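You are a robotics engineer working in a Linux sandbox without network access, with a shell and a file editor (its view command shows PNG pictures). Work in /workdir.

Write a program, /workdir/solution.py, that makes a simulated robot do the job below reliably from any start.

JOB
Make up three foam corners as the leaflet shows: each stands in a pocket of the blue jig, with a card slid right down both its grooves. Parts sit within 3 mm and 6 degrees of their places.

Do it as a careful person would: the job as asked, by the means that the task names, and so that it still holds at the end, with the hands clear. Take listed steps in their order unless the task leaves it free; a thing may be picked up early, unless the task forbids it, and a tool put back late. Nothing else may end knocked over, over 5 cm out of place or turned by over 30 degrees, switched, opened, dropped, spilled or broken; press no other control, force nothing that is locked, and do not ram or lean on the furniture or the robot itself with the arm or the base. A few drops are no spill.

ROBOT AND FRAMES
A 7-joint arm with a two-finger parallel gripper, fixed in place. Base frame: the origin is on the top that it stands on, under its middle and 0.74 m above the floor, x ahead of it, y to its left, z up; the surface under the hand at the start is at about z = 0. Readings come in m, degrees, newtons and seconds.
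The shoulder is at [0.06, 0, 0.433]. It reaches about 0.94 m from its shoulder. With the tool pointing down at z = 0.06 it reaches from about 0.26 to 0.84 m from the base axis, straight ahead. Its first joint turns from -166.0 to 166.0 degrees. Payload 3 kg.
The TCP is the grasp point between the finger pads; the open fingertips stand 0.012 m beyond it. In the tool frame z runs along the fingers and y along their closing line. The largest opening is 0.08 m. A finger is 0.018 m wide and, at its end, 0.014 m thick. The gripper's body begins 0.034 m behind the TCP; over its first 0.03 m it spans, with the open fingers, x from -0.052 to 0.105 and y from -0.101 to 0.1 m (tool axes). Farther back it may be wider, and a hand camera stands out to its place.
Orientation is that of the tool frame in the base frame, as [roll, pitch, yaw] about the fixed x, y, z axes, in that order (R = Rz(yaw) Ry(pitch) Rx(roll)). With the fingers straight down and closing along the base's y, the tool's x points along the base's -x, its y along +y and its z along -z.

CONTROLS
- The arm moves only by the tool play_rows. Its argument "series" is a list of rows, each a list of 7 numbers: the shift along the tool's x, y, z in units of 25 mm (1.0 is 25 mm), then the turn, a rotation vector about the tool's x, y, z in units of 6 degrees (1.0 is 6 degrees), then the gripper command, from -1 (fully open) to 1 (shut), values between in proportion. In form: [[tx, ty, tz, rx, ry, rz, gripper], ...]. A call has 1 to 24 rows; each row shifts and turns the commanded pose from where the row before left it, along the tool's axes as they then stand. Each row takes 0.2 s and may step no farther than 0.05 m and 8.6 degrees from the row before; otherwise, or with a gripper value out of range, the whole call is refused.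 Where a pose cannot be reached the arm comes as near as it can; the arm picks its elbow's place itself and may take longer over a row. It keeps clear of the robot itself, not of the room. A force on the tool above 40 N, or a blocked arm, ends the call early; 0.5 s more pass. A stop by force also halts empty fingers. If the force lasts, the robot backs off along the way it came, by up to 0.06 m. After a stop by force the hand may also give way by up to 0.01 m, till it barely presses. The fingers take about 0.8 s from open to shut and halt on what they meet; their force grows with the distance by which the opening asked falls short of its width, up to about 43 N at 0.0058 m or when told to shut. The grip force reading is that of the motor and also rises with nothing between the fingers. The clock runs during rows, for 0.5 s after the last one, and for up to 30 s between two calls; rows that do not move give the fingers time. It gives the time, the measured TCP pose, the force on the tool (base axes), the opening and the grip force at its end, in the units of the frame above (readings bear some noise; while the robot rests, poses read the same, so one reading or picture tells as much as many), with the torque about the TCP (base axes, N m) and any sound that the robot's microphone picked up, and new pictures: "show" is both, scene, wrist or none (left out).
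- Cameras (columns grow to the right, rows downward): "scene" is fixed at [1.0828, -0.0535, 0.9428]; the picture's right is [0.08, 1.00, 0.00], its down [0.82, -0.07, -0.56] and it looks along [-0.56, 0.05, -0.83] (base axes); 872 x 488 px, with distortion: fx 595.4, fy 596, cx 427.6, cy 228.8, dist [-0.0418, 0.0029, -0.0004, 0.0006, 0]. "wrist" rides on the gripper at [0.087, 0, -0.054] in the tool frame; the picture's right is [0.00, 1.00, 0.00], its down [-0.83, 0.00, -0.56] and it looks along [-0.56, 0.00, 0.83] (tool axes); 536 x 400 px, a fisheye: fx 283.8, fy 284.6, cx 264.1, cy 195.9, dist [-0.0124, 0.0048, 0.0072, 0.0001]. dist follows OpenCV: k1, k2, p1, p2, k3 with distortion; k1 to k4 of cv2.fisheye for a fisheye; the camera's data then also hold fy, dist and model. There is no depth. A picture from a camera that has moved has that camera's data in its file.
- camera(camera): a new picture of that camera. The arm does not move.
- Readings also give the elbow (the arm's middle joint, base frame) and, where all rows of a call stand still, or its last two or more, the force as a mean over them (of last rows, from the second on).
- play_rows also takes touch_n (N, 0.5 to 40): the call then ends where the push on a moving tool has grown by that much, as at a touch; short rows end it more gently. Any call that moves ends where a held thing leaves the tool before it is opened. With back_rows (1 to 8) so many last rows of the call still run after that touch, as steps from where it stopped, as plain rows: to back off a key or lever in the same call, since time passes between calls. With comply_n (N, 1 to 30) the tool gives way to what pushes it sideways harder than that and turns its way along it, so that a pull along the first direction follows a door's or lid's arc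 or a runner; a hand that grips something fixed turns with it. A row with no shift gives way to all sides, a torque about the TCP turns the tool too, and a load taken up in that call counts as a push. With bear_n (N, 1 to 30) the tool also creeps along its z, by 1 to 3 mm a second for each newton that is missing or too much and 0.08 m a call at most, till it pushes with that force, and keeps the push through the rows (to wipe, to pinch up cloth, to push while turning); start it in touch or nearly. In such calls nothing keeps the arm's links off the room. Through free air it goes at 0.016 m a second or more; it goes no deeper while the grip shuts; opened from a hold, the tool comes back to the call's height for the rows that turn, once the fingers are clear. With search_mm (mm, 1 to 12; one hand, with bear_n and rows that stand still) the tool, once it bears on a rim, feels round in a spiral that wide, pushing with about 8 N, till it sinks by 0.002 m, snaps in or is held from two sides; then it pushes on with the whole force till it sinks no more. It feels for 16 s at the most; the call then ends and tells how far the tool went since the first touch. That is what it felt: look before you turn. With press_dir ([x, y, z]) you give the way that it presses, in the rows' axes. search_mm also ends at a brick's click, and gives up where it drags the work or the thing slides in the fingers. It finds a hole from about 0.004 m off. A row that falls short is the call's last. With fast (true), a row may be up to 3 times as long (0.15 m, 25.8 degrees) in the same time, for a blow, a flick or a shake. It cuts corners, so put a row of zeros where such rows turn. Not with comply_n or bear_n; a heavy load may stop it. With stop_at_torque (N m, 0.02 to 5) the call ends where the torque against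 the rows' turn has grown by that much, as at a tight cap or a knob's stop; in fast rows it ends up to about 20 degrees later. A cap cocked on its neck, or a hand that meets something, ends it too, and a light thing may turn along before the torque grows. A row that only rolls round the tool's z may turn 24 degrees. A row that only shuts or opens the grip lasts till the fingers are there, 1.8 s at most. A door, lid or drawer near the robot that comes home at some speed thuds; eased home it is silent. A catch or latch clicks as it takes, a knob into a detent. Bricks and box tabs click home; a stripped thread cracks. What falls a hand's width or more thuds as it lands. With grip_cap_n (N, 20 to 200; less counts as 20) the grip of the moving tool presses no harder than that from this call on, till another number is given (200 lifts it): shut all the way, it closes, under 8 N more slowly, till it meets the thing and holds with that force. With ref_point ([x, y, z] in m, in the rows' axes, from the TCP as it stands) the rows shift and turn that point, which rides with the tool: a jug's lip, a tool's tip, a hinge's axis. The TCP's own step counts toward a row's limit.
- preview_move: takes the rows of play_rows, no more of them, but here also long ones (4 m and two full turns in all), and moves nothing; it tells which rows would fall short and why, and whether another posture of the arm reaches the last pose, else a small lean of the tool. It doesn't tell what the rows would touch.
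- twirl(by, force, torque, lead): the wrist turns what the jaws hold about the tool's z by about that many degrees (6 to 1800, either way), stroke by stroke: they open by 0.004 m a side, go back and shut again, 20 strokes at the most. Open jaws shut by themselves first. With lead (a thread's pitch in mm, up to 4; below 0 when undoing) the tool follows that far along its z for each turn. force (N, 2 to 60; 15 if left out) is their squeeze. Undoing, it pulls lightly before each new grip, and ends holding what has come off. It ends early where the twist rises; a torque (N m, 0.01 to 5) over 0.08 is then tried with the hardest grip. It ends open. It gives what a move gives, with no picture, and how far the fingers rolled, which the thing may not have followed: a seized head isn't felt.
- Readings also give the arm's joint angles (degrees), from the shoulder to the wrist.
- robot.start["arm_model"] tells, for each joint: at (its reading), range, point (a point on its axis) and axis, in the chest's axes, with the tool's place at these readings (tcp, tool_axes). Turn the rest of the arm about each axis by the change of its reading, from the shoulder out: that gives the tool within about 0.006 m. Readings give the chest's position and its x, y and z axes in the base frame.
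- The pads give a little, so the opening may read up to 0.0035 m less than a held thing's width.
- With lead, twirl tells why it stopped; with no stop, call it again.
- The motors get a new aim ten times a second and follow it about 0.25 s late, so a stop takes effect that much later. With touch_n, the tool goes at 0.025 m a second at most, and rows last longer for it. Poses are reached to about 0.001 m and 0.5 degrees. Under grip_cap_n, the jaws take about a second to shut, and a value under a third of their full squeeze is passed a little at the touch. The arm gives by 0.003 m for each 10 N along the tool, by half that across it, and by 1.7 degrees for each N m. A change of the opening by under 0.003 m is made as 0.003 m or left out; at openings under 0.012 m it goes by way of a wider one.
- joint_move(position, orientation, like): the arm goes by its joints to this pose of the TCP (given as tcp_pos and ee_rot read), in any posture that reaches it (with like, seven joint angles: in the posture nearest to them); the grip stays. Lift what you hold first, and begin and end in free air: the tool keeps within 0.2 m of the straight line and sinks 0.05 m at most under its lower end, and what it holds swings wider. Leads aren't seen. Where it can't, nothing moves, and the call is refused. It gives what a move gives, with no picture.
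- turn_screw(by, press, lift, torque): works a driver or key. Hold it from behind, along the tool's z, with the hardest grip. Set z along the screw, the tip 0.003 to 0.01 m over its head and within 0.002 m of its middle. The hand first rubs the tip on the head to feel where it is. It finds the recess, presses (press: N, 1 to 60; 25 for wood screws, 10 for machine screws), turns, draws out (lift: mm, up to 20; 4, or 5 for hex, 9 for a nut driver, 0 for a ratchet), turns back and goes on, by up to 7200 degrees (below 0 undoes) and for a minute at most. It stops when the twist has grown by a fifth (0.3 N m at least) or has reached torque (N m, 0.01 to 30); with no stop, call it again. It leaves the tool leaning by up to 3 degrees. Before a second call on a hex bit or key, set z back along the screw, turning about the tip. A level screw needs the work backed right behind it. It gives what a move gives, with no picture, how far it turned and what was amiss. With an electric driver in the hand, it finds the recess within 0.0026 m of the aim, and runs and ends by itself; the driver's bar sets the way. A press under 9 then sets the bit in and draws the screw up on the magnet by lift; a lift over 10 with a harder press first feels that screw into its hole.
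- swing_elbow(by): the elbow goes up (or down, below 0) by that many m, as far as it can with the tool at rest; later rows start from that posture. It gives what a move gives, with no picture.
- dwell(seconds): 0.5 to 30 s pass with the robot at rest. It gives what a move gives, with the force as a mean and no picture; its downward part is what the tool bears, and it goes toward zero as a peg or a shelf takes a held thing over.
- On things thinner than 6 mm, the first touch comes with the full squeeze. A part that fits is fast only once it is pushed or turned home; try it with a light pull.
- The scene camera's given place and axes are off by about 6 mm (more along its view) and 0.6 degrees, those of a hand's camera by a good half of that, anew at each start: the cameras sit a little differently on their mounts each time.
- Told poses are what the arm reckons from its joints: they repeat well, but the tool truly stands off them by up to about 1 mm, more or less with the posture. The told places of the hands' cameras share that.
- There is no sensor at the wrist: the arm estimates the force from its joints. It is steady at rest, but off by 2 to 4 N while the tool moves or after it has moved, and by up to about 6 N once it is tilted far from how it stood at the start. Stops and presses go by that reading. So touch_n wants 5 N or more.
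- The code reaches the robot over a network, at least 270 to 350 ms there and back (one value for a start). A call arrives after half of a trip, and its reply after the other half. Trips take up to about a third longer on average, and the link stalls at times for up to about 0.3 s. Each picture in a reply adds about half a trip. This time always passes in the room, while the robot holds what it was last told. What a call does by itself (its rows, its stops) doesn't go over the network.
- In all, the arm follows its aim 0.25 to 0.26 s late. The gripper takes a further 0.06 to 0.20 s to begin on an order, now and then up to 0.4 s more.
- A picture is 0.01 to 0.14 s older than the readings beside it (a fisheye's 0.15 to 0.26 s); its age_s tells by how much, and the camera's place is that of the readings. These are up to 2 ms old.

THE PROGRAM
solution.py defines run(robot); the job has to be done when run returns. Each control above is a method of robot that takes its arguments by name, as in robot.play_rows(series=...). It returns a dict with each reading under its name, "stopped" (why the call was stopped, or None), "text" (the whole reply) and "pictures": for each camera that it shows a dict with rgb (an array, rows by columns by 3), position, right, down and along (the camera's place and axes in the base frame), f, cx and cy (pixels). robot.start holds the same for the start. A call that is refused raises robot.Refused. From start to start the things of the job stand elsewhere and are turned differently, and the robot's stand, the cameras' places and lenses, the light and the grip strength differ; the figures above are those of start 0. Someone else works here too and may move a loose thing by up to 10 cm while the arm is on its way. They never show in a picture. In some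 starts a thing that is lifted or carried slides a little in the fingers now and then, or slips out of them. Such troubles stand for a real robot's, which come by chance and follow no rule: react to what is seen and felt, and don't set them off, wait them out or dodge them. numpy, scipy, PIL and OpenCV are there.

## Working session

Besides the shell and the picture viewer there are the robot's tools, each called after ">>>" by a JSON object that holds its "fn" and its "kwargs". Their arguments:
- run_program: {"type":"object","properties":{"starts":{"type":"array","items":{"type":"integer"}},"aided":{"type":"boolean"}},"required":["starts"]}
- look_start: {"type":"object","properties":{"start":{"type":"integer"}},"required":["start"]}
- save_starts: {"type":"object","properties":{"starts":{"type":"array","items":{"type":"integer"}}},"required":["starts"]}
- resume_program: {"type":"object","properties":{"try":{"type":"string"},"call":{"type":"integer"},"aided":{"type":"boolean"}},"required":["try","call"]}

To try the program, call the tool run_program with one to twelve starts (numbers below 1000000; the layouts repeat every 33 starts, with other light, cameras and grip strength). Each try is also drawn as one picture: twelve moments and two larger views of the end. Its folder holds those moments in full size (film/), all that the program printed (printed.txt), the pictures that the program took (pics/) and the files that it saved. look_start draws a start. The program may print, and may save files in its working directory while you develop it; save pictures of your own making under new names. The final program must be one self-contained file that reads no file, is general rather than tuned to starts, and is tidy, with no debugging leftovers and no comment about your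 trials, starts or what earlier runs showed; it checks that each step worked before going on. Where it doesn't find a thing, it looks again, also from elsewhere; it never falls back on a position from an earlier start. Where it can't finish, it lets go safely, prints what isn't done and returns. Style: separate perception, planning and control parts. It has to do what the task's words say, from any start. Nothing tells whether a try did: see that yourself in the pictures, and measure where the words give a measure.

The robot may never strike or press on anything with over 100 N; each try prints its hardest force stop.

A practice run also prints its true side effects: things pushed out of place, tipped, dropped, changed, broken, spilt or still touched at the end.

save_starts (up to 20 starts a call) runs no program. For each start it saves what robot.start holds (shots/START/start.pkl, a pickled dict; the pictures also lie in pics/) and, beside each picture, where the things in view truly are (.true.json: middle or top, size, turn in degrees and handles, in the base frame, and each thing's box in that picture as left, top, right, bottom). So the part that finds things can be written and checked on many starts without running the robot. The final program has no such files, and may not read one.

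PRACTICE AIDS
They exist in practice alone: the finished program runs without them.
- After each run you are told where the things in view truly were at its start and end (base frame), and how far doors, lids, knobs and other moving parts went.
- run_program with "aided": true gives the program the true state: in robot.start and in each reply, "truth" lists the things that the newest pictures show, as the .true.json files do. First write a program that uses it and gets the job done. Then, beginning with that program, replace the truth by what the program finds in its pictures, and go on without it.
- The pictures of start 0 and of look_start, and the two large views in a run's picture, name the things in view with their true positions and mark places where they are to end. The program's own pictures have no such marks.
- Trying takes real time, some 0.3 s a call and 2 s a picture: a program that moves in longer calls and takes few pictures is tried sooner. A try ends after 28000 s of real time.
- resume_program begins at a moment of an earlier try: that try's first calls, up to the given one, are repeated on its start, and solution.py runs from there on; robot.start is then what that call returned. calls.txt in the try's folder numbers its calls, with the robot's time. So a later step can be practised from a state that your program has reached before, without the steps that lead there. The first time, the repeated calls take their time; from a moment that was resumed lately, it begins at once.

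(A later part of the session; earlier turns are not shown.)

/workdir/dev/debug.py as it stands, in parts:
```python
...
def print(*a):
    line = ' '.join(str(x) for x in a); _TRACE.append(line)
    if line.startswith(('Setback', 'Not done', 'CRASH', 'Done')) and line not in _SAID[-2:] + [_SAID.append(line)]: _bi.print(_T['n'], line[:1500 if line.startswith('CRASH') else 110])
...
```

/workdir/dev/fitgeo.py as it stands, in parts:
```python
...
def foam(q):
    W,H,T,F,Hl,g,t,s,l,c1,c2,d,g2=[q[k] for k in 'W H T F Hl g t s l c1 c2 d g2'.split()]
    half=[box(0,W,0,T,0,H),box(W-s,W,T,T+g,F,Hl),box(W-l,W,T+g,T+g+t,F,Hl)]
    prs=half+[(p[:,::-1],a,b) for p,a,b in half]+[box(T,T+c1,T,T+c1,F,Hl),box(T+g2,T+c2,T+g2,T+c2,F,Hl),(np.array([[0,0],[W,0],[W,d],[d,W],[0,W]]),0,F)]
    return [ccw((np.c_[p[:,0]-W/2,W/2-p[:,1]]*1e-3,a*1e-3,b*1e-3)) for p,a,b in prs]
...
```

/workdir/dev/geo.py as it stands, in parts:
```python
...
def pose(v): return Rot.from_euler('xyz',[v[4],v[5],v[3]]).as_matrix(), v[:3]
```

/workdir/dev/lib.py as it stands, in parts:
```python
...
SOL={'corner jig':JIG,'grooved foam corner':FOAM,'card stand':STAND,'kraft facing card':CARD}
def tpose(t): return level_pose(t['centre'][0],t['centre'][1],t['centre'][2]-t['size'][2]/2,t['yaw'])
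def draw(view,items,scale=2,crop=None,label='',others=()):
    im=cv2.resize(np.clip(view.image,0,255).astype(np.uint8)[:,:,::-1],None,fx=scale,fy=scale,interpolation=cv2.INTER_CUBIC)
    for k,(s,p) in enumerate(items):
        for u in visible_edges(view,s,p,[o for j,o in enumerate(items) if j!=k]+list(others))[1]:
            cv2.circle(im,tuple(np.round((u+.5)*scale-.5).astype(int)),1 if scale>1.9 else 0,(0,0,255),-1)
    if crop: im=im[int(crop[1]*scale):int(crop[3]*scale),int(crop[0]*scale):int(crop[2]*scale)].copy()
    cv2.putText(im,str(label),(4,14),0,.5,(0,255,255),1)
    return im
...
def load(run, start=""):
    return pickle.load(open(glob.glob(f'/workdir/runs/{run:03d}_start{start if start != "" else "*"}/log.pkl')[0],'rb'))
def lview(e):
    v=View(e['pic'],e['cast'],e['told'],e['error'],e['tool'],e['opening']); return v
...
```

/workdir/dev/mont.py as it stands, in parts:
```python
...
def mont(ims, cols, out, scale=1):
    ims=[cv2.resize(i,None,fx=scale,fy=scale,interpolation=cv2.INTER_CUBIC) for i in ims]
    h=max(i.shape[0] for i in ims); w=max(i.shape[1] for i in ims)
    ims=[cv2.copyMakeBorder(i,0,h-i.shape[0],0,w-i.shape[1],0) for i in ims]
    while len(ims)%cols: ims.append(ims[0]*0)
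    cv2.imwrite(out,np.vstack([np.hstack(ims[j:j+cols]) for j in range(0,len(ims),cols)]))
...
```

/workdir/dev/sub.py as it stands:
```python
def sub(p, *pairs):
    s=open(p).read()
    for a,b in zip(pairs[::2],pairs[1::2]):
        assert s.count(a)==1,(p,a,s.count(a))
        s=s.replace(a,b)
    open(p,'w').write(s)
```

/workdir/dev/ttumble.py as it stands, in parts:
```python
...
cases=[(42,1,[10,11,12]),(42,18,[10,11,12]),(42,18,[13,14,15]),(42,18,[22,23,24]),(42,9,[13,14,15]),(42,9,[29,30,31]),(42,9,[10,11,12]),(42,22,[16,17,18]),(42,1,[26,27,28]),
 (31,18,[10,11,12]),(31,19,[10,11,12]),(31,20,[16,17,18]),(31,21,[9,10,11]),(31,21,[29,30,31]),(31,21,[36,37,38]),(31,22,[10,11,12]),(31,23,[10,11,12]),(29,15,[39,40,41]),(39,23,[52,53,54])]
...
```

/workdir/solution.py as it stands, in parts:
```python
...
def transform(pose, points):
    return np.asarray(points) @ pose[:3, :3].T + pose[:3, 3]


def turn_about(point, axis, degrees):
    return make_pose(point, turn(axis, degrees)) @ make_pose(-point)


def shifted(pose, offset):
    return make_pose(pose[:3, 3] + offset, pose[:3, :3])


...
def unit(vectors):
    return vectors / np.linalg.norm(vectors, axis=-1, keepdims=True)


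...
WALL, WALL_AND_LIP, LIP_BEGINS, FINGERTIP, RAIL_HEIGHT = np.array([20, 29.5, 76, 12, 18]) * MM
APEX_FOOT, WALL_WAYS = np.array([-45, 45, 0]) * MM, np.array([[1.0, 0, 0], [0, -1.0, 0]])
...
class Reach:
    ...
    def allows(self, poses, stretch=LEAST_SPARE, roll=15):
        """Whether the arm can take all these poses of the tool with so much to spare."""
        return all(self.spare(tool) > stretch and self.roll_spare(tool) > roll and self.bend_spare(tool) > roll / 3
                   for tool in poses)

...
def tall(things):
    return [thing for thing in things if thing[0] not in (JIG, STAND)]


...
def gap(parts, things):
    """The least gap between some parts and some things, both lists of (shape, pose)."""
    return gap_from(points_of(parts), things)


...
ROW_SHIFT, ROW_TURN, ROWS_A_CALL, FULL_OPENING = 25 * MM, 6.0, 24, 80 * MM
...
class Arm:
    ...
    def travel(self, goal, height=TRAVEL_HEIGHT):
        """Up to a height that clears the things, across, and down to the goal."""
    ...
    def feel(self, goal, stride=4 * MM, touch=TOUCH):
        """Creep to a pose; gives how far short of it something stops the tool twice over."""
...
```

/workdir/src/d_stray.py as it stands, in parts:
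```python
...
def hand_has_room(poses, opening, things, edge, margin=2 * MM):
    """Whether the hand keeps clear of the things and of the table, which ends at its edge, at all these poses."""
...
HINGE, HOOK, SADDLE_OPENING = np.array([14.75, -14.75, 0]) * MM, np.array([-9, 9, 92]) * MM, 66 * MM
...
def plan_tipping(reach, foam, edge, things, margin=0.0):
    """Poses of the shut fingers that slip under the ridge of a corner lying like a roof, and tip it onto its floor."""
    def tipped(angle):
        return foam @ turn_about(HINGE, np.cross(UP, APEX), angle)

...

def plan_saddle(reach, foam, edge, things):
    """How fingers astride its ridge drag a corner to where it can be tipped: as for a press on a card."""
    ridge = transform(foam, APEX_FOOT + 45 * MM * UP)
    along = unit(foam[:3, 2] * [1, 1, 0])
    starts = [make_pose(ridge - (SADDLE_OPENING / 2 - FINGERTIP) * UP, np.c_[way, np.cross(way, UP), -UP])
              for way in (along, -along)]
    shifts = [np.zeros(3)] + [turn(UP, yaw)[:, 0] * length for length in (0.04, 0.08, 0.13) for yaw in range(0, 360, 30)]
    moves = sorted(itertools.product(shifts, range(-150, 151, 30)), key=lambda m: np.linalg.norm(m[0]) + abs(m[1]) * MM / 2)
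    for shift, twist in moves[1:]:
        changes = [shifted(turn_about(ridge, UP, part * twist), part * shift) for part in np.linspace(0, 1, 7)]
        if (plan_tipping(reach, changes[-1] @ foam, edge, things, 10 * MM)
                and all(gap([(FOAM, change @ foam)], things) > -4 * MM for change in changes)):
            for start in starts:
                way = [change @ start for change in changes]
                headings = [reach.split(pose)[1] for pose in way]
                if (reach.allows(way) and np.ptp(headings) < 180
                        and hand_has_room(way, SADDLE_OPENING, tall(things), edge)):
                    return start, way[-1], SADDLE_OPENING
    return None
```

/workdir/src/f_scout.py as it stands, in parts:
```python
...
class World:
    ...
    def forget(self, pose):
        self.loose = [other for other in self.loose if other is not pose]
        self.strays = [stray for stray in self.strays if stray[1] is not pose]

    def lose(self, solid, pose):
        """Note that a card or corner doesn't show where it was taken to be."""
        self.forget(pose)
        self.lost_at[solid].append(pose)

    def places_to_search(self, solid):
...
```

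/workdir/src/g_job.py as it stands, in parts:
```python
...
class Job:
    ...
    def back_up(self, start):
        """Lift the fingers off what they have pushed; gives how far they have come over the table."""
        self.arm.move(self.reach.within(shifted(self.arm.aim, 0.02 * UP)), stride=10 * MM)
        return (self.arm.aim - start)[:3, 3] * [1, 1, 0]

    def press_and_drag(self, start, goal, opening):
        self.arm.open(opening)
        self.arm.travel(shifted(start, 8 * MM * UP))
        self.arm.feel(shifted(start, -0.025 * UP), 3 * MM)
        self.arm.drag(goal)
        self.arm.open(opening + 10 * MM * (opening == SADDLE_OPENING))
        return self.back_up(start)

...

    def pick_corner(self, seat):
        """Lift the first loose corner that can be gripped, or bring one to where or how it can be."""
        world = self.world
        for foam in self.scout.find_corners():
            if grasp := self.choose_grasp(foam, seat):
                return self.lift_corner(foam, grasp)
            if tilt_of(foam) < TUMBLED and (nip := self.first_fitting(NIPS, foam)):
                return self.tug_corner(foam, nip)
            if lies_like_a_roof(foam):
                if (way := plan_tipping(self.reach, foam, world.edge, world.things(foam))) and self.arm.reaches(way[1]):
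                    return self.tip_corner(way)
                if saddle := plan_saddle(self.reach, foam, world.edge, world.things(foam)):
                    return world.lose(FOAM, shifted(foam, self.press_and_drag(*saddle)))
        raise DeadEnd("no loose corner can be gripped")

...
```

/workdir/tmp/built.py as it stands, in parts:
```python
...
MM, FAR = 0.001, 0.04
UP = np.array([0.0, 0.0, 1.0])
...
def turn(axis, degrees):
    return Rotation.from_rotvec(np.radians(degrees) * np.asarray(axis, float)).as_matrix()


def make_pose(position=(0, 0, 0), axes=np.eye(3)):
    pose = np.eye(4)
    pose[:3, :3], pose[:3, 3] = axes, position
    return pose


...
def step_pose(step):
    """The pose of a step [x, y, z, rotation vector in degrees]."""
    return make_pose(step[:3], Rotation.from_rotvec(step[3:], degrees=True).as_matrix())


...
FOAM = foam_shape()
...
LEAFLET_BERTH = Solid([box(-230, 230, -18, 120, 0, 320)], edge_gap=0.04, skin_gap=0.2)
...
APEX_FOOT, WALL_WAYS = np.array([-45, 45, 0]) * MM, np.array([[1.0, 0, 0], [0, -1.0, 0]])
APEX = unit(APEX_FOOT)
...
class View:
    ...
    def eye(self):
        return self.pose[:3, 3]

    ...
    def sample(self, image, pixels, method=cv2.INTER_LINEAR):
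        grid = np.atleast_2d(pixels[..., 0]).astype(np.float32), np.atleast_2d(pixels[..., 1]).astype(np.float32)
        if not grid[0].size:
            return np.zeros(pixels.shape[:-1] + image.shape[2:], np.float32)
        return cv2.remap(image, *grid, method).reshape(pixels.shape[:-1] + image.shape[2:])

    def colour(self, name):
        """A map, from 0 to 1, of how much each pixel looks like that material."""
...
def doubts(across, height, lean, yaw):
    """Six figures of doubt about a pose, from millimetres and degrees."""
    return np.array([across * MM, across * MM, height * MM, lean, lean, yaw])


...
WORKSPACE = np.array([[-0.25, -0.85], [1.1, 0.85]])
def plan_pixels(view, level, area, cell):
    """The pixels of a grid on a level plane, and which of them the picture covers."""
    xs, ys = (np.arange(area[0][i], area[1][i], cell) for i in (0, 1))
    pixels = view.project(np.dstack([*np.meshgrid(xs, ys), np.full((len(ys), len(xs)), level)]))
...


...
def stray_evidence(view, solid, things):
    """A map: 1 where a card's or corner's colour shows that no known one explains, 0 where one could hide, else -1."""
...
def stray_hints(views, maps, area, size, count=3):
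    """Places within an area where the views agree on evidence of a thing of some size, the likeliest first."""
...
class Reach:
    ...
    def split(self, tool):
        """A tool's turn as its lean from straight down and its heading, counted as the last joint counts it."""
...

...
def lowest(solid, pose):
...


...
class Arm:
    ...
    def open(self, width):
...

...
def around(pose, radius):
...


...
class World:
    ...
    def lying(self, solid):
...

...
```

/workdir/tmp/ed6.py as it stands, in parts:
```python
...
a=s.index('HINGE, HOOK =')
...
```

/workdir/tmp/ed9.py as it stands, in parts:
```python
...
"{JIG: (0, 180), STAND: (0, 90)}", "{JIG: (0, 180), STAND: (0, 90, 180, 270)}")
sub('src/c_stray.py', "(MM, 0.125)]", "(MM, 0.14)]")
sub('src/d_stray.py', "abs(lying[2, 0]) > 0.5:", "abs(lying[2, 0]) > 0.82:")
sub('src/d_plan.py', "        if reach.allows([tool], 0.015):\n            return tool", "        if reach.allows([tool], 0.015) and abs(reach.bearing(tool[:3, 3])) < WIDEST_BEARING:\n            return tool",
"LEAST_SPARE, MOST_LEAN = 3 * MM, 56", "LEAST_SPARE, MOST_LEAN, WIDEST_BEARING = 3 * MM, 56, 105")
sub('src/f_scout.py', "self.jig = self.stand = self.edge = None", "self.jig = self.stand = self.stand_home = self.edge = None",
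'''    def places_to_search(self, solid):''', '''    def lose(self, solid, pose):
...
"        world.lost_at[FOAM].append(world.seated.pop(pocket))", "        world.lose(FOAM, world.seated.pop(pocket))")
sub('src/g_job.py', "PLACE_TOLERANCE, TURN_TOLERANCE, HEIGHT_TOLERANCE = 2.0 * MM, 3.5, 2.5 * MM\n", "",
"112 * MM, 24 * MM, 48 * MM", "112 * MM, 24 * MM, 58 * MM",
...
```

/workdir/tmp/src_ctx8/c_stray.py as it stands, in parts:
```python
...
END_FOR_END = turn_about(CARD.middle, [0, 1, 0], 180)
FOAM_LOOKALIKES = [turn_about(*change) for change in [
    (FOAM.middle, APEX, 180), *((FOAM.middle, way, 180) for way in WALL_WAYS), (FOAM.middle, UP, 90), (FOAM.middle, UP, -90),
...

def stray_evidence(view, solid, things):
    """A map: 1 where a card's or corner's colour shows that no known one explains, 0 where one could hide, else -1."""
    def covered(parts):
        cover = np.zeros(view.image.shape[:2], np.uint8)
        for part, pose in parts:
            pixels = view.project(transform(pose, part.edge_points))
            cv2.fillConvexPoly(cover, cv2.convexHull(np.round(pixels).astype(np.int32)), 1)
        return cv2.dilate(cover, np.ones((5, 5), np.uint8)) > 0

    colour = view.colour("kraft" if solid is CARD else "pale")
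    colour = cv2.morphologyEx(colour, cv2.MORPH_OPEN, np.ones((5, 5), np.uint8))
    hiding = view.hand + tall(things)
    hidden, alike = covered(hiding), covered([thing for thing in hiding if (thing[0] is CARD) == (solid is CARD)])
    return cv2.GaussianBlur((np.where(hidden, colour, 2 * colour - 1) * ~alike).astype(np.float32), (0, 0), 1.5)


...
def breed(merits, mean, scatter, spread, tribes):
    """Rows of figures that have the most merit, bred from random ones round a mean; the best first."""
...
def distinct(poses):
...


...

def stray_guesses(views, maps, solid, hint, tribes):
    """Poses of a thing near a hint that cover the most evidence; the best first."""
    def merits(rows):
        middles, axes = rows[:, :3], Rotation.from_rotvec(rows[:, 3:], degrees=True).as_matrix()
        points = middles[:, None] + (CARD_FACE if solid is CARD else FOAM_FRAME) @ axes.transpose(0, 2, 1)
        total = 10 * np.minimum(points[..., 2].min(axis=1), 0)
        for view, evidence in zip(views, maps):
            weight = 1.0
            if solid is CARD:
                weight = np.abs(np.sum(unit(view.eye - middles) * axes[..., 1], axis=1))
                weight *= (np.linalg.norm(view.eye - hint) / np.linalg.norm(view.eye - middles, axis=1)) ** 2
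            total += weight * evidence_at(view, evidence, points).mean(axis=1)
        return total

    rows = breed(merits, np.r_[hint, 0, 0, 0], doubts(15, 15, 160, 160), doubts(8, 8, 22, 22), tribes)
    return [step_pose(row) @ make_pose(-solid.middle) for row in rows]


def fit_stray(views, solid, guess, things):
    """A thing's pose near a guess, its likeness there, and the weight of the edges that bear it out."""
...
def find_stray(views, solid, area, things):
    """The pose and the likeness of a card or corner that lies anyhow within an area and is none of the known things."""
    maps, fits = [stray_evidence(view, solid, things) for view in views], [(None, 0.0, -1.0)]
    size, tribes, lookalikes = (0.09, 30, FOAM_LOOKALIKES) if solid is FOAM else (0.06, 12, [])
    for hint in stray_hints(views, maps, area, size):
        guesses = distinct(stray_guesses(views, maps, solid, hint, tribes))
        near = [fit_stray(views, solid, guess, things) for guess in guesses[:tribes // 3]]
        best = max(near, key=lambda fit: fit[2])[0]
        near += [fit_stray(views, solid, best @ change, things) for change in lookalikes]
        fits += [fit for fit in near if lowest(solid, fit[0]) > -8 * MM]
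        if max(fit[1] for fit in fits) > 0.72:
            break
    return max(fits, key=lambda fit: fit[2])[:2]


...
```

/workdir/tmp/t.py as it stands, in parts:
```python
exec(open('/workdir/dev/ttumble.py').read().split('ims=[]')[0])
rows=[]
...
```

```bash
cd /workdir && cat dev/ttumble.py && cat dev/debug.py | head -120
```

```text
exec(open('/workdir/dev/lib.py').read())
import time, inspect
R=Reach(shot(0))
cases=[(42,1,[10,11,12]),(42,18,[10,11,12]),(42,18,[13,14,15]),(42,18,[22,23,24]),(42,9,[13,14,15]),(42,9,[29,30,31]),(42,9,[10,11,12]),(42,22,[16,17,18]),(42,1,[26,27,28]),
 (31,18,[10,11,12]),(31,19,[10,11,12]),(31,20,[16,17,18]),(31,21,[9,10,11]),(31,21,[29,30,31]),(31,21,[36,37,38]),(31,22,[10,11,12]),(31,23,[10,11,12]),(29,15,[39,40,41]),(39,23,[52,53,54])]
def edge_of(L):
    for e in L[1:14]:
        fs=[x for x in e['fits'] if x['name']=='card stand' and x['merit']>.68]
        if fs and e['cam']=='wrist':
            v=lview(e); st=level_pose(*fs[0]['pose'][:2,3],0,yaw_of(fs[0]['pose'])); away=away_from_robot(R,st)
            return table_edge(v,make_pose(st[:3,3],np.c_[np.cross(away,UP),away,UP]),[(STAND,st),*cards_in(st,range(6))])
ims=[]
for run,st,idx in cases:
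    L=load(run,st); vs=[lview(L[i]) for i in idx]; T=L[idx[-1]+1 if run==31 else idx[0]]['truth']
    at=vs[0].eye+vs[0].pose[:3,2]*(0.05-vs[0].eye[2])/vs[0].pose[2,2]
    fs=[t for t in T if 'foam' in t['name']]; x=min(fs,key=lambda t:np.linalg.norm(t['centre']-at) if run!=29 else -t['tilt'])
    things=[(SOL[t['name']],tpose(t)) for t in T if t['name'] in SOL and t is not x and t['centre'][2]>0]
    things+=[(LEAFLET_BERTH,p) for e in L[:12] for f in e['fits'] for n,p in f['others'] if n is None][-1:]
    extra=[edge_of(L)] if 'edge' in inspect.signature(find_stray).parameters else []
    t0=time.time(); pose,m=find_stray(vs,FOAM,around(make_pose(at if run!=29 else x['centre']),0.2),*extra,things)
    print(run,st,idx,'tilt',x['tilt'],'merit %.2f'%m,pose is not None and ((transform(pose,FOAM.middle)-x['centre'])*1e3,round(angle_between(pose[:3,2],UP))),'%.1fs'%(time.time()-t0))
    ims.append(draw(vs[-1],[(FOAM,pose)] if pose is not None else [],0.7,label=f'{run}_{st}'))
mont(ims,5,'tmp/a.png')


# ---- development tracing
import pickle as _pk, time as _tm, traceback as _tb, sys as _sys
np.set_printoptions(precision=1, suppress=True, linewidth=200)
import builtins as _bi
_TRACE = []; _SAID = []
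def print(*a):
    line = ' '.join(str(x) for x in a); _TRACE.append(line)
    if line.startswith(('Setback', 'Not done', 'CRASH', 'Done')) and line not in _SAID[-2:] + [_SAID.append(line)]: _bi.print(_T['n'], line[:1500 if line.startswith('CRASH') else 110])
_LOG = []; _T = {'truth': None, 'n': 0, 'time': 0}
_NAMES = {id(JIG): 'corner jig', id(FOAM): 'grooved foam corner', id(STAND): 'card stand', id(CARD): 'kraft facing card'}
def _pp(p): return '(%.1f %.1f %.1f y%.1f t%.1f)' % (*(p[:3, 3] * 1e3), yaw_of(p), angle_between(p[:3, 2], UP))
def _vs(solid, pose):
    ts = [t for t in (_T['truth'] or []) if t['name'] == _NAMES.get(id(solid))]
    if not ts: return ''
    c = transform(pose, solid.middle); t = min(ts, key=lambda t: np.linalg.norm(c - t['centre']))
    return ' err %s %.1f' % ((c - t['centre']) * 1e3, (yaw_of(pose) - t['yaw'] + 90) % 180 - 90)
class _Robot:
    def __init__(s, r): s.r = r; s.start = r.start; s.Refused = r.Refused
    def __getattr__(s, name):
        def call(**kw):
            rep = getattr(s.r, name)(**kw); _T['n'] += 1; _T['time'] = rep.get('time', _T['time'])
            if rep.get('truth'): _T['truth'] = rep['truth']
            f = _sys._getframe(1); who = []
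            while f and len(who) < 4:
                if not f.f_code.co_name.startswith(('_', '<')): who.append(f.f_code.co_name)
                f = f.f_back
            if 'tcp_pos' in rep:
                extra = [l for l in rep['text'].split('\n') if not l.startswith(('time','tcp_pos','ee_rot','ft_f','torque','gripper_w','grasp_f','joint','elbow','chest','stopped','mean force'))]
                print('%d %.0fs %s n%d p%s r%s w%.1f F%s q%s %s %s' % (_T['n'], rep['time'], '<'.join(who[:3]), len(kw.get('series', [])), np.array(rep['tcp_pos']) * 1e3, rep['ee_rot'], rep['gripper_width'] * 1e3,
                      rep['ft_force'], np.round(rep['joint angles']).astype(int), 'STOP ' + rep['stopped'][:150] if rep['stopped'] else '', ' | '.join(e[:120] for e in extra if e and 'pics/' not in e and 'picture' not in e)))
            else: print(_T['n'], name, rep['text'][:300])
            return rep
        return call
def _wrap_view(name):
    old = getattr(Eyes, name)
    def new(s):
        v = old(s); v.index = len(_LOG)
        _LOG.append(dict(cam=name, name=_sys._getframe(1).f_code.co_name, pic=s.arm.reply['pictures'][name], cast=v.cast, told=v.told, error=(inverse(v.told) @ v.pose) if v.calibrated else None, tool=v.tool, opening=s.arm.opening, truth=_T['truth'], call=_T['n'], fits=[]))
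        print('   VIEW', v.index, name); return v
    setattr(Eyes, name, new)
_wrap_view('wrist'); _wrap_view('scene')
_locate, _find, _fhc, _cal, _pg = locate, find_things, fit_held_card, Eyes.calibrate, plan_grasp
_depth = [0]
def _keep(view, solid, pose, merit, guess=None, others=()):
    if hasattr(view, 'index'): _LOG[view.index]['fits'].append(dict(name=_NAMES.get(id(solid)), pose=pose, merit=merit, guess=guess, others=[(_NAMES.get(id(s)), p) for s, p in others]))
def locate(view, solid, guess, doubt, others=(), *a, **k):
    pose, merit = _locate(view, solid, guess, doubt, others, *a, **k)
    if not _depth[0]:
        st = step_between(guess, pose); _keep(view, solid, pose, merit, guess, others)
        print('   locate', _NAMES.get(id(solid)), _pp(pose), 'merit %.2f' % merit, 'moved', st[:3] * 1e3, st[3:], _vs(solid, pose))
    return pose, merit
def find_things(view, kind, *a, **k):
    _depth[0] += 1; t = _tm.time(); out = _find(view, kind, *a, **k); _depth[0] -= 1
    for p, m in out[:4 if kind is FOAMS else 2]:
        if m > 0.3: print('   find', _NAMES.get(id(kind.solid)), _pp(p), 'merit %.2f' % m, _vs(kind.solid, p), '%.1fs' % (_tm.time() - t)); _keep(view, kind.solid, p, m)
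    return out
def fit_held_card(view, card, *a, **k):
    out = _fhc(view, card, *a, **k)
    if out is None: print('   held card None', _vs(CARD, card)); _keep(view, CARD, card, 0, card)
    else: st = step_between(card, out); print('   held card moved', st[:3] * 1e3, st[3:], _vs(CARD, out)); _keep(view, CARD, out, 1, card)
    return out
def _calibrate(s, *a):
    jig = _cal(s, *a); st = step_between(np.eye(4), s.mount_error)
    print('   calibrated', st[:3] * 1e3, np.round(st[3:], 2).tolist(), _pp(jig), _vs(JIG, jig)); return jig
Eyes.calibrate = _calibrate
def plan_grasp(reach, foam, *a, **k):
    out = _pg(reach, foam, *a, **k); print('   grasp', out and (out.wall, round(out.cost), out.skew, 'spare %.1f' % (reach.spare(foam @ out.tool) * 1e3))); return out
_insp = Scout.inspect
def _inspect(s, pocket):
    o, p = _insp(s, pocket); print('   OFFSET', pocket, o[:3] * 1e3, o[3:], {g: round(float(v) * 1e3) for g, v in p.items()}); return o, p
Scout.inspect = _inspect
_ins = Job.insist
def _insist(s, step, *a):
    def logged(*a):
        try: return step(*a)
        except Trouble as t:
            if 'left the tool' in str(t) or 'hold nothing' in str(t) or 'slipped' in str(t):
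                at = s.arm.tool; print('Setback DROP', 'foam' if s.held is FOAM else 'card', (at[:3, 3] * 1e3).round())
            raise
    return _ins(s, logged, *a)
Job.insist = _insist
_fs = find_stray
def find_stray(views, solid, area, things):
    t = _tm.time(); card, merit = _fs(views, solid, area, things)
    odd = [(np.round(np.array(x['centre']) * 1e3).astype(int).tolist(), x['tilt']) for x in _T['truth'] or [] if x['name'] == _NAMES[id(solid)] and x['tilt'] > 3]
    if card is None: print('   stray None', len(views), odd)
    else:
        for v in views[-3:]: _keep(v, solid, card, merit)
        print('Done stray %s v%d/%d %.2f t%.0f%s' % (_NAMES[id(solid)][-6:], len(views), views[-1].index, merit, tilt_of(card), _vs(solid, card)[:24]), odd)
    return card, merit
def _timed(name):
    old = globals()[name]
    def new(*a):
        t = _tm.time(); out = old(*a); print('   ' + name, out and (_pp(out[0]), _pp(out[1]), out[2:]), '%.1fs' % (_tm.time() - t)); return out
    globals()[name] = new
_timed('plan_drag'); _timed('plan_shove')
_run = run
def run(robot):
    try: _run(_Robot(robot))
    except Exception: print('CRASH', _tb.format_exc())
    _pk.dump(_LOG, open('log.pkl', 'wb')); open('trace.txt', 'w').write('\n'.join(_TRACE) + '\n')
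```

```bash
cd /workdir && time python3 dev/ttumble.py
```

```text
42 1 [10, 11, 12] tilt 95 merit 0.20 (array([-40.98,  61.66,   3.02]), 96) 8.6s
42 18 [10, 11, 12] tilt 90 merit 0.28 (array([-8.12, 10.07, 28.24]), 85) 8.6s
42 18 [13, 14, 15] tilt 90 merit 0.33 (array([160.31,  20.24,  26.98]), 94) 8.1s
42 18 [22, 23, 24] tilt 90 merit 0.32 (array([52.25, 72.45, 25.65]), 116) 9.0s
42 9 [13, 14, 15] tilt 92 merit 0.36 (array([ -2.59, -11.51,  15.63]), 105) 8.5s
42 9 [29, 30, 31] tilt 90 merit 0.78 (array([-0.21, -0.12,  0.23]), 90) 2.6s
42 9 [10, 11, 12] tilt 90 merit 0.93 (array([-0.47, -0.02,  0.16]), 89) 8.6s
42 22 [16, 17, 18] tilt 90 merit 0.89 (array([-1.04,  0.18,  0.45]), 90) 3.0s
42 1 [26, 27, 28] tilt 90 merit 0.83 (array([ 0.87, -0.2 ,  0.34]), 90) 3.3s
31 18 [10, 11, 12] tilt 24 merit 0.86 (array([ 0.19,  0.07, -0.65]), 24) 2.9s
31 19 [10, 11, 12] tilt 6 merit 0.84 (array([-0.23, -1.58, -0.74]), 6) 2.8s
31 20 [16, 17, 18] tilt 7 merit 0.89 (array([ 1.07,  0.64, -0.24]), 7) 2.8s
31 21 [9, 10, 11] tilt 5 merit 0.92 (array([ 0.43, -0.64, -0.48]), 4) 2.8s
31 21 [29, 30, 31] tilt 0 merit 0.92 (array([-0.5 ,  0.29, -0.24]), 0) 2.7s
31 21 [36, 37, 38] tilt 90 merit 0.44 (array([90.93, 41.58,  9.11]), 84) 9.1s
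31 22 [10, 11, 12] tilt 10 merit 0.93 (array([-0.22,  0.11, -0.44]), 10) 3.5s
31 23 [10, 11, 12] tilt 0 merit 0.40 (array([-7.28, 41.17, -9.61]), 128) 8.9s
29 15 [39, 40, 41] tilt 90 merit 0.93 (array([ 3.63, -0.6 , -0.54]), 90) 3.3s
39 23 [52, 53, 54] tilt 0 merit 0.48 (array([210.55, 113.16,   0.34]), 0) 8.4s
real	1m49.033s
user	1m47.869s
sys	0m1.622s
```

```bash
cd /workdir && cp -r src tmp/src_ctx9 && cat > tmp/ed12.py <<'EOF'
exec(open('/workdir/dev/sub.py').read())
sub('src/c_stray.py',
'''def stray_guesses(views, maps, solid, hint, tribes):
    """Poses of a thing near a hint that cover the most evidence; the best first."""
    def merits(rows):
        middles, axes = rows[:, :3], Rotation.from_rotvec(rows[:, 3:], degrees=True).as_matrix()
''','''def stray_guesses(views, maps, solid, hint, tribes, stance=None):
    """Poses of a thing near a hint, turned anyhow or lying in a stance, that cover the most evidence; the best first."""
    def merits(rows):
        middles, axes = rows[:, :3], Rotation.from_rotvec(rows[:, 3:], degrees=True).as_matrix() @ lying[:3, :3]
''',
'''    rows = breed(merits, np.r_[hint, 0, 0, 0], doubts(15, 15, 160, 160), doubts(8, 8, 22, 22), tribes)
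    return [step_pose(row) @ make_pose(-solid.middle) for row in rows]
''','''    lying = make_pose(axes=np.eye(3) if stance is None else stance) @ make_pose(-solid.middle)
    if stance is None:
        rows = breed(merits, np.r_[hint, 0, 0, 0], doubts(15, 15, 160, 160), doubts(8, 8, 22, 22), tribes)
    else:
        mean = np.r_[hint[:2], 4 * MM - lowest(solid, lying), 0, 0, 0]
        rows = breed(merits, mean, doubts(40, 3, 0, 180), doubts(8, 0, 0, 22), tribes)
    return distinct([step_pose(row) @ lying for row in rows])
''',
'''        guesses = distinct(stray_guesses(views, maps, solid, hint, tribes))
        near = [fit_stray(views, solid, guess, things) for guess in guesses[:tribes // 3]]
''','''        guesses = stray_guesses(views, maps, solid, hint, tribes)[:tribes // 3]
        guesses += [guess for stance in stances for guess in stray_guesses(views, maps, solid, hint, 6, stance)[:3]]
        near = [fit_stray(views, solid, guess, things) for guess in guesses]
''',
'''    size, tribes, lookalikes = (0.09, 30, FOAM_LOOKALIKES) if solid is FOAM else (0.06, 12, [])
''','''    size, tribes, stances, lookalikes = (0.09, 30, FOAM_STANCES, FOAM_LOOKALIKES) if solid is FOAM else (0.06, 12, [], [])
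''',
'''FOAM_LOOKALIKES = [''','''FOAM_STANCES = [np.eye(3), turn(APEX, 180), *(turn(np.cross(way, UP), 90) for way in (APEX, *WALL_WAYS))]
FOAM_LOOKALIKES = [''')
EOF
python3 tmp/ed12.py && time python3 dev/ttumble.py
```

```text
42 1 [10, 11, 12] tilt 95 merit 0.82 (array([0.55, 0.16, 0.04]), 94) 5.9s
42 18 [10, 11, 12] tilt 90 merit 0.33 (array([30.04, 44.6 , -1.66]), 94) 16.1s
42 18 [13, 14, 15] tilt 90 merit 0.36 (array([43.54, 39.82,  3.8 ]), 87) 17.5s
42 18 [22, 23, 24] tilt 90 merit 0.32 (array([52.25, 72.45, 25.65]), 116) 18.3s
42 9 [13, 14, 15] tilt 92 merit 0.96 (array([-0.3 , -0.02,  0.33]), 92) 6.0s
42 9 [29, 30, 31] tilt 90 merit 0.78 (array([-0.21, -0.13,  0.23]), 90) 5.7s
42 9 [10, 11, 12] tilt 90 merit 0.93 (array([-0.47, -0.02,  0.15]), 89) 6.4s
42 22 [16, 17, 18] tilt 90 merit 0.89 (array([-1.04,  0.18,  0.45]), 90) 6.3s
42 1 [26, 27, 28] tilt 90 merit 0.83 (array([ 0.87, -0.21,  0.33]), 90) 5.3s
31 18 [10, 11, 12] tilt 24 merit 0.86 (array([ 0.19,  0.07, -0.65]), 24) 4.8s
31 19 [10, 11, 12] tilt 6 merit 0.84 (array([-0.25, -1.59, -0.68]), 6) 5.2s
31 20 [16, 17, 18] tilt 7 merit 0.89 (array([ 1.05,  0.6 , -0.19]), 7) 5.5s
31 21 [9, 10, 11] tilt 5 merit 0.92 (array([ 0.43, -0.64, -0.48]), 4) 6.0s
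31 21 [29, 30, 31] tilt 0 merit 0.92 (array([-0.5 ,  0.29, -0.24]), 0) 5.7s
31 21 [36, 37, 38] tilt 90 merit 0.94 (array([ 1.48,  0.48, -1.13]), 90) 5.7s
31 22 [10, 11, 12] tilt 10 merit 0.93 (array([-0.22,  0.11, -0.43]), 10) 5.5s
31 23 [10, 11, 12] tilt 0 merit 0.87 (array([ 2.26, -1.51,  0.66]), 0) 5.8s
29 15 [39, 40, 41] tilt 90 merit 0.93 (array([ 3.63, -0.61, -0.53]), 90) 6.4s
39 23 [52, 53, 54] tilt 0 merit 0.82 (array([ 1.88,  0.02, -0.08]), 0) 6.3s
real	2m25.928s
user	2m22.456s
sys	0m2.861s
```

```bash
cd /workdir && cat > dev/t18.py <<'EOF'
exec(open('/workdir/dev/ttumble.py').read().split('ims=[]')[0])
ims=[]
for run,st,idx in cases[1:4]:
    L=load(run,st); vs=[lview(L[i]) for i in idx]; T=L[idx[0]]['truth']
    at=vs[0].eye+vs[0].pose[:3,2]*(0.05-vs[0].eye[2])/vs[0].pose[2,2]
    fs=[t for t in T if 'foam' in t['name']]; x=min(fs,key=lambda t:np.linalg.norm(t['centre']-at))
    things=[(SOL[t['name']],tpose(t)) for t in T if t['name'] in SOL and t is not x and t['centre'][2]>0]
    things+=[(LEAFLET_BERTH,p) for e in L[:12] for f in e['fits'] for n,p in f['others'] if n is None][-1:]
    maps=[stray_evidence(v,FOAM,things) for v in vs]
    print(x['centre'],at,stray_hints(vs,maps,around(make_pose(at),0.2),0.09))
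    if idx[0]!=13:
        ims+=[draw(v,[],0.7) for v in vs]
        ims+=[cv2.resize(np.repeat(((m+1)*127).astype(np.uint8)[...,None],3,2),None,fx=0.7,fy=0.7) for m in maps]
mont(ims,3,'tmp/a.png')
EOF
python3 dev/t18.py
```

```text
[0.678, -0.121, 0.021] [ 0.65 -0.17  0.05] [array([ 0.67, -0.13,  0.04]), array([ 0.74, -0.07,  0.05]), array([ 0.69, -0.  ,  0.04])]
[0.678, -0.121, 0.021] [ 0.67 -0.18  0.05] [array([ 0.69, -0.14,  0.04]), array([ 0.76, -0.08,  0.05]), array([ 0.83, -0.14,  0.04])]
[0.678, -0.121, 0.021] [ 0.65 -0.17  0.05] [array([ 0.67, -0.13,  0.04]), array([ 0.74, -0.07,  0.05]), array([0.69, 0.  , 0.04])]
```

View /workdir/tmp/a.png

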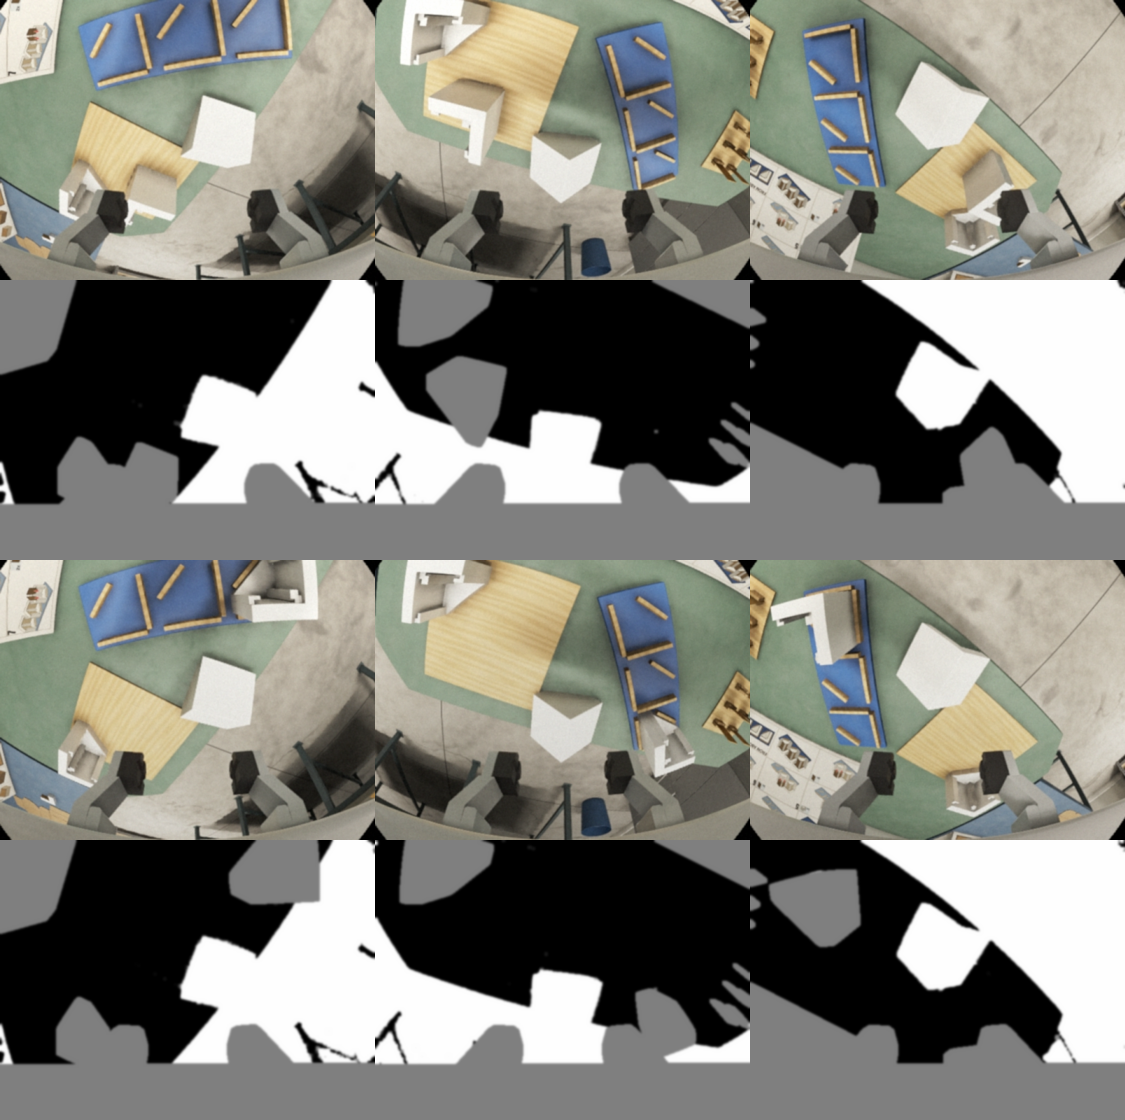

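```bash
cd /workdir && cat > tmp/ed13.py <<'EOF'
exec(open('/workdir/dev/sub.py').read())
sub('src/c_stray.py',
'''def stray_evidence(view, solid, things):
''','''def table_mask(view):
    """Which pixels lie within the table's outline; the floor beyond it is as pale as foam."""
    pixels, covered = plan_pixels(view, 0, WORKSPACE, 6 * MM)
    green = np.uint8(view.sample(view.colour("table"), pixels) * covered > 0.5)
    green, mask = cv2.morphologyEx(green, cv2.MORPH_OPEN, np.ones((5, 5))), np.zeros(view.image.shape[:2], np.uint8)
    if green.any():
        cv2.fillConvexPoly(green, cv2.convexHull(cv2.findNonZero(green)), 1)
        columns, rows = cv2.findContours(green, cv2.RETR_EXTERNAL, cv2.CHAIN_APPROX_NONE)[0][0][:, 0].T
        cv2.fillPoly(mask, [np.int32(pixels[rows, columns])], 1)
    return mask > 0


def stray_evidence(view, solid, things):
''',
'''    return cv2.GaussianBlur((np.where(hidden, colour, 2 * colour - 1) * ~alike).astype(np.float32), (0, 0), 1.5)
''','''    telling = ~alike & table_mask(view) if solid is FOAM else ~alike
    return cv2.GaussianBlur((np.where(hidden, colour, 2 * colour - 1) * telling).astype(np.float32), (0, 0), 1.5)
''')
EOF
python3 tmp/ed13.py && time python3 dev/ttumble.py
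```

```text
42 1 [10, 11, 12] tilt 95 merit 0.82 (array([0.55, 0.17, 0.04]), 94) 6.4s
42 18 [10, 11, 12] tilt 90 merit 0.83 (array([-0.06,  0.31, -0.49]), 90) 6.1s
42 18 [13, 14, 15] tilt 90 merit 0.88 (array([-0.32,  0.26, -0.03]), 90) 6.6s
42 18 [22, 23, 24] tilt 90 merit 0.82 (array([-0.09,  0.27, -0.22]), 90) 5.8s
42 9 [13, 14, 15] tilt 92 merit 0.96 (array([-0.3 , -0.02,  0.33]), 92) 5.1s
42 9 [29, 30, 31] tilt 90 merit 0.78 (array([-0.21, -0.13,  0.23]), 90) 4.8s
42 9 [10, 11, 12] tilt 90 merit 0.93 (array([-0.47, -0.02,  0.15]), 89) 5.9s
42 22 [16, 17, 18] tilt 90 merit 0.89 (array([-1.04,  0.18,  0.45]), 90) 6.0s
42 1 [26, 27, 28] tilt 90 merit 0.83 (array([ 0.87, -0.21,  0.33]), 90) 5.4s
31 18 [10, 11, 12] tilt 24 merit 0.86 (array([ 0.18,  0.07, -0.65]), 24) 4.6s
31 19 [10, 11, 12] tilt 6 merit 0.84 (array([-0.25, -1.59, -0.68]), 6) 4.9s
31 20 [16, 17, 18] tilt 7 merit 0.89 (array([ 1.05,  0.6 , -0.19]), 7) 5.3s
31 21 [9, 10, 11] tilt 5 merit 0.92 (array([ 0.45, -0.64, -0.5 ]), 4) 5.2s
31 21 [29, 30, 31] tilt 0 merit 0.92 (array([-0.5 ,  0.29, -0.24]), 0) 5.4s
31 21 [36, 37, 38] tilt 90 merit 0.93 (array([ 1.39,  0.41, -1.04]), 90) 5.5s
31 22 [10, 11, 12] tilt 10 merit 0.93 (array([-0.22,  0.11, -0.43]), 10) 5.4s
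31 23 [10, 11, 12] tilt 0 merit 0.87 (array([ 2.28, -1.48,  0.61]), 0) 5.4s
29 15 [39, 40, 41] tilt 90 merit 0.93 (array([ 3.63, -0.61, -0.53]), 90) 5.6s
39 23 [52, 53, 54] tilt 0 merit 0.82 (array([ 1.88,  0.02, -0.09]), 0) 5.3s
real	1m46.495s
user	1m44.928s
sys	0m1.911s
```

```bash
cd /workdir && cat > tmp/ed14.py <<'EOF'
exec(open('/workdir/dev/sub.py').read())
s=open('src/d_stray.py').read()
i=s.index('def plan_saddle')
s=s[:i]+'''def plan_saddle(reach, foam, edge, things):
    """Poses of fingers astride a corner's ridge that turn it, push it sideways and turn it so that it can be tipped."""
    ridge, along = transform(foam, APEX_FOOT + 45 * MM * UP), unit(foam[:3, 2] * [1, 1, 0])
    starts = [make_pose(ridge - (SADDLE_OPENING / 2 - FINGERTIP - MM) * UP, np.c_[way, np.cross(way, UP), -UP])
              for way in (along, -along)]
    twists, lengths = range(-120, 121, 30), (0, 0.04, -0.04, 0.08, -0.08, 0.13, -0.13)
    progress = np.clip(np.linspace(0, 3, 10)[:, None] - [0, 1, 2], 0, 1)
    for first, length, second in sorted(itertools.product(twists, lengths, twists),
                                        key=lambda move: np.abs(move) @ [1, 2 / MM, 1])[1:]:
        shift = length * turn(UP, first) @ np.cross(UP, along)
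        changes = [shifted(turn_about(ridge, UP, a * first + c * second), b * shift) for a, b, c in progress]
        if (plan_tipping(reach, changes[-1] @ foam, edge, things, 10 * MM)
                and all(gap([(FOAM, change @ foam)], things) > -4 * MM for change in changes)):
            for start in starts:
                way = [change @ start for change in changes]
                headings = [reach.split(pose)[1] for pose in way]
                if (reach.allows(way) and np.abs(np.diff(headings)).max() < 90
                        and hand_has_room(way, SADDLE_OPENING, tall(things), edge)):
                    return way[::3]
    return None
'''
open('src/d_stray.py','w').write(s)
sub('src/g_job.py',
'''        self.arm.open(opening + 10 * MM * (opening == SADDLE_OPENING))
''','',
'''    def pick_corner(self, seat):
''','''    def steer_corner(self, foam, way):
        """Turn and push a corner that lies like a roof, with the fingers astride its ridge."""
        self.arm.open(SADDLE_OPENING)
        self.arm.travel(shifted(way[0], 0.015 * UP))
        for pose in way:
            if self.arm.feel(pose) > 5 * MM:
                break
        self.arm.open(FULL_OPENING)
        self.world.lose(FOAM, foam, self.back_up(way[0]))

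    def pick_corner(self, seat):
''',
'''                if saddle := plan_saddle(self.reach, foam, world.edge, world.things(foam)):
                    return world.lose(FOAM, shifted(foam, self.press_and_drag(*saddle)))
''','''                if way := plan_saddle(self.reach, foam, world.edge, world.things(foam)):
                    return self.steer_corner(foam, way)
''')
sub('src/f_scout.py',
'''    def lose(self, solid, pose):
        """Note that a card or corner doesn't show where it was taken to be."""
        self.forget(pose)
        self.lost_at[solid].append(pose)
''','''    def lose(self, solid, pose, shift=0.0):
        """Note that a card or corner isn't where it was taken to be, and has to be looked for round there."""
        self.forget(pose)
        self.lost_at[solid].append(shifted(pose, shift))
''')
EOF
python3 tmp/ed14.py && cat dev/exp7.py dev/inject.py && cat src/*.py dev/debug.py dev/exp7.py > solution.py && python3 -c "import ast;ast.parse(open('/workdir/solution.py').read())"
```

```text
# ---- set a corner down tumbled, then let the job go on
import zlib as _zl
_MODES = 'DB'
def _tumble(job, mode, rng):
    arm, world, reach = job.arm, job.world, job.reach
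    job.pick_corner(world.seat(len(world.seated)))
    wall = 0 if abs((inverse(job.in_hand)[:3, 3] - APEX_FOOT) @ WALL_WAYS[0]) > 0.03 else 1
    axis, angle, final = (np.cross(APEX, UP), 72, 90) if mode == 'D' else (np.cross(WALL_WAYS[wall], UP), 58, 90)
    pts = np.array([p[:2, 3] for p in [world.jig, *world.vacated[:1], *world.loose]])
    for _ in range(3000):
        w = rng.dirichlet(np.ones(len(pts)) * 0.7); x, y = w @ pts + rng.normal(0, 0.05, 2); yaw = rng.uniform(-180, 180)
        f = level_pose(x, y, 0.06, yaw) @ make_pose(axes=turn(axis, angle)) @ make_pose(-FOAM.middle)
        tool = job.tool_for(f)
        low = min(lowest(FOAM, f), points_of(whole_hand(tool, 0.06))[:, 2].min())
        f, tool = (shifted(p, (0.011 - low) * UP) for p in (f, tool))
        if (reach.allows([tool], 0.03, 30) and reach.radius(tool) > 0.42 and gap([(FOAM, f)], world.things()) > 0.02
                and gap(whole_hand(tool, 0.07), world.things()) > 0.01 and gap(whole_hand(backed_off(tool, 0.06), 0.07), world.things()) > 0.01
                and world.edge.inside(f) > 0.09 and arm.reaches(tool)): break
    else: raise Trouble('no place for the experiment')
    arm.travel(at_height(tool, 0.2), 0.27); arm.move(tool, stride=0.02)
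    arm.open(0.066); job.held = None; arm.move(backed_off(arm.aim, 0.06), stride=0.015)
    world.lost_at[FOAM].append(f); job.withdraw()
def _run(robot):
    job = Job(robot); world = job.world
    rng = np.random.default_rng(_zl.crc32(robot.start['pictures']['scene']['rgb'].tobytes()))
    job.scout.survey()
    for pocket, mode in enumerate(_MODES):
        try: _tumble(job, mode, rng)
        except Trouble as t: print('Done setup failed', t); job.withdraw()
        def step():
            if pocket in world.seated: return False
            job.fetch_corner(pocket); return True
        print('Done', mode, job.insist(step))
for _name in ('tip_corner', 'lift_corner', 'rest_corner', 'press_and_drag'):
    def _w(name=_name, old=getattr(Job, _name)):
        def new(s, *a):
            print('Done ' + name, *((a[1].width, round(a[1].cost), round(lean_of(a[0] @ a[1].tool))) if name == 'lift_corner' else ())); return old(s, *a)
        setattr(Job, name, new)
    _w()


# ---- fault injection: let go of what is carried
import zlib as _zl
_INJ = dict(kind='card', which=(1, 3, 5), rows=(1, 34))
class _Faulty:
    def __init__(s, r):
        s.r = r; s.start = r.start; s.Refused = r.Refused; s.count = 0; s.left = None
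        s.rng = np.random.default_rng(_zl.crc32(r.start['pictures']['scene']['rgb'].tobytes()))
    def __getattr__(s, name): return getattr(s.r, name)
    def arm_(s):
        s.count += 1
        if s.count in _INJ['which']: s.left = int(s.rng.integers(*_INJ['rows']))
    def play_rows(s, series, **kw):
        if s.left is not None and series[0][6] < 0.99: s.left = None
        if s.left is None or 'show' in kw or 'touch_n' in kw: return s.r.play_rows(series=series, **kw)
        if s.left >= len(series): s.left -= len(series); return s.r.play_rows(series=series, **kw)
        k = s.left; s.left = None
        g = 0.75 if _INJ['kind'] == 'card' else -0.4
        rows = [list(r) for r in series[:k]] + [list(r[:6]) + [g] for r in series[k:k + 3]]
        rows = rows[:21] + [[0] * 6 + [g]] * 3
        s.r.play_rows(series=rows, **kw)
        rep = dict(s.r.play_rows(series=[[0] * 6 + [1.0]] * 2)); rep['stopped'] = 'the held thing left the tool (injected)'
        return rep
_F = [None]
_slide = Job.slide_stand
def _slide2(s, offset):
    _slide(s, offset)
    if s.held is CARD and _INJ['kind'] == 'card' and not _F[0].retrying: _F[0].arm_()
    _F[0].retrying = False
Job.slide_stand = _slide2
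_rs = Job.restock
def _restock(s):
    n = len(s.world.stocked); _rs(s); _F[0].retrying = len(s.world.stocked) > n
    print('Done restock', _F[0].retrying)
Job.restock = _restock
_gc = Job.grip_corner
def _gc2(s, *a):
    out = _gc(s, *a)
    if _INJ['kind'] == 'foam': _F[0].arm_()
    return out
Job.grip_corner = _gc2
_run2 = run
def run(robot):
    _F[0] = _Faulty(robot); _F[0].retrying = False; _run2(_F[0])
```

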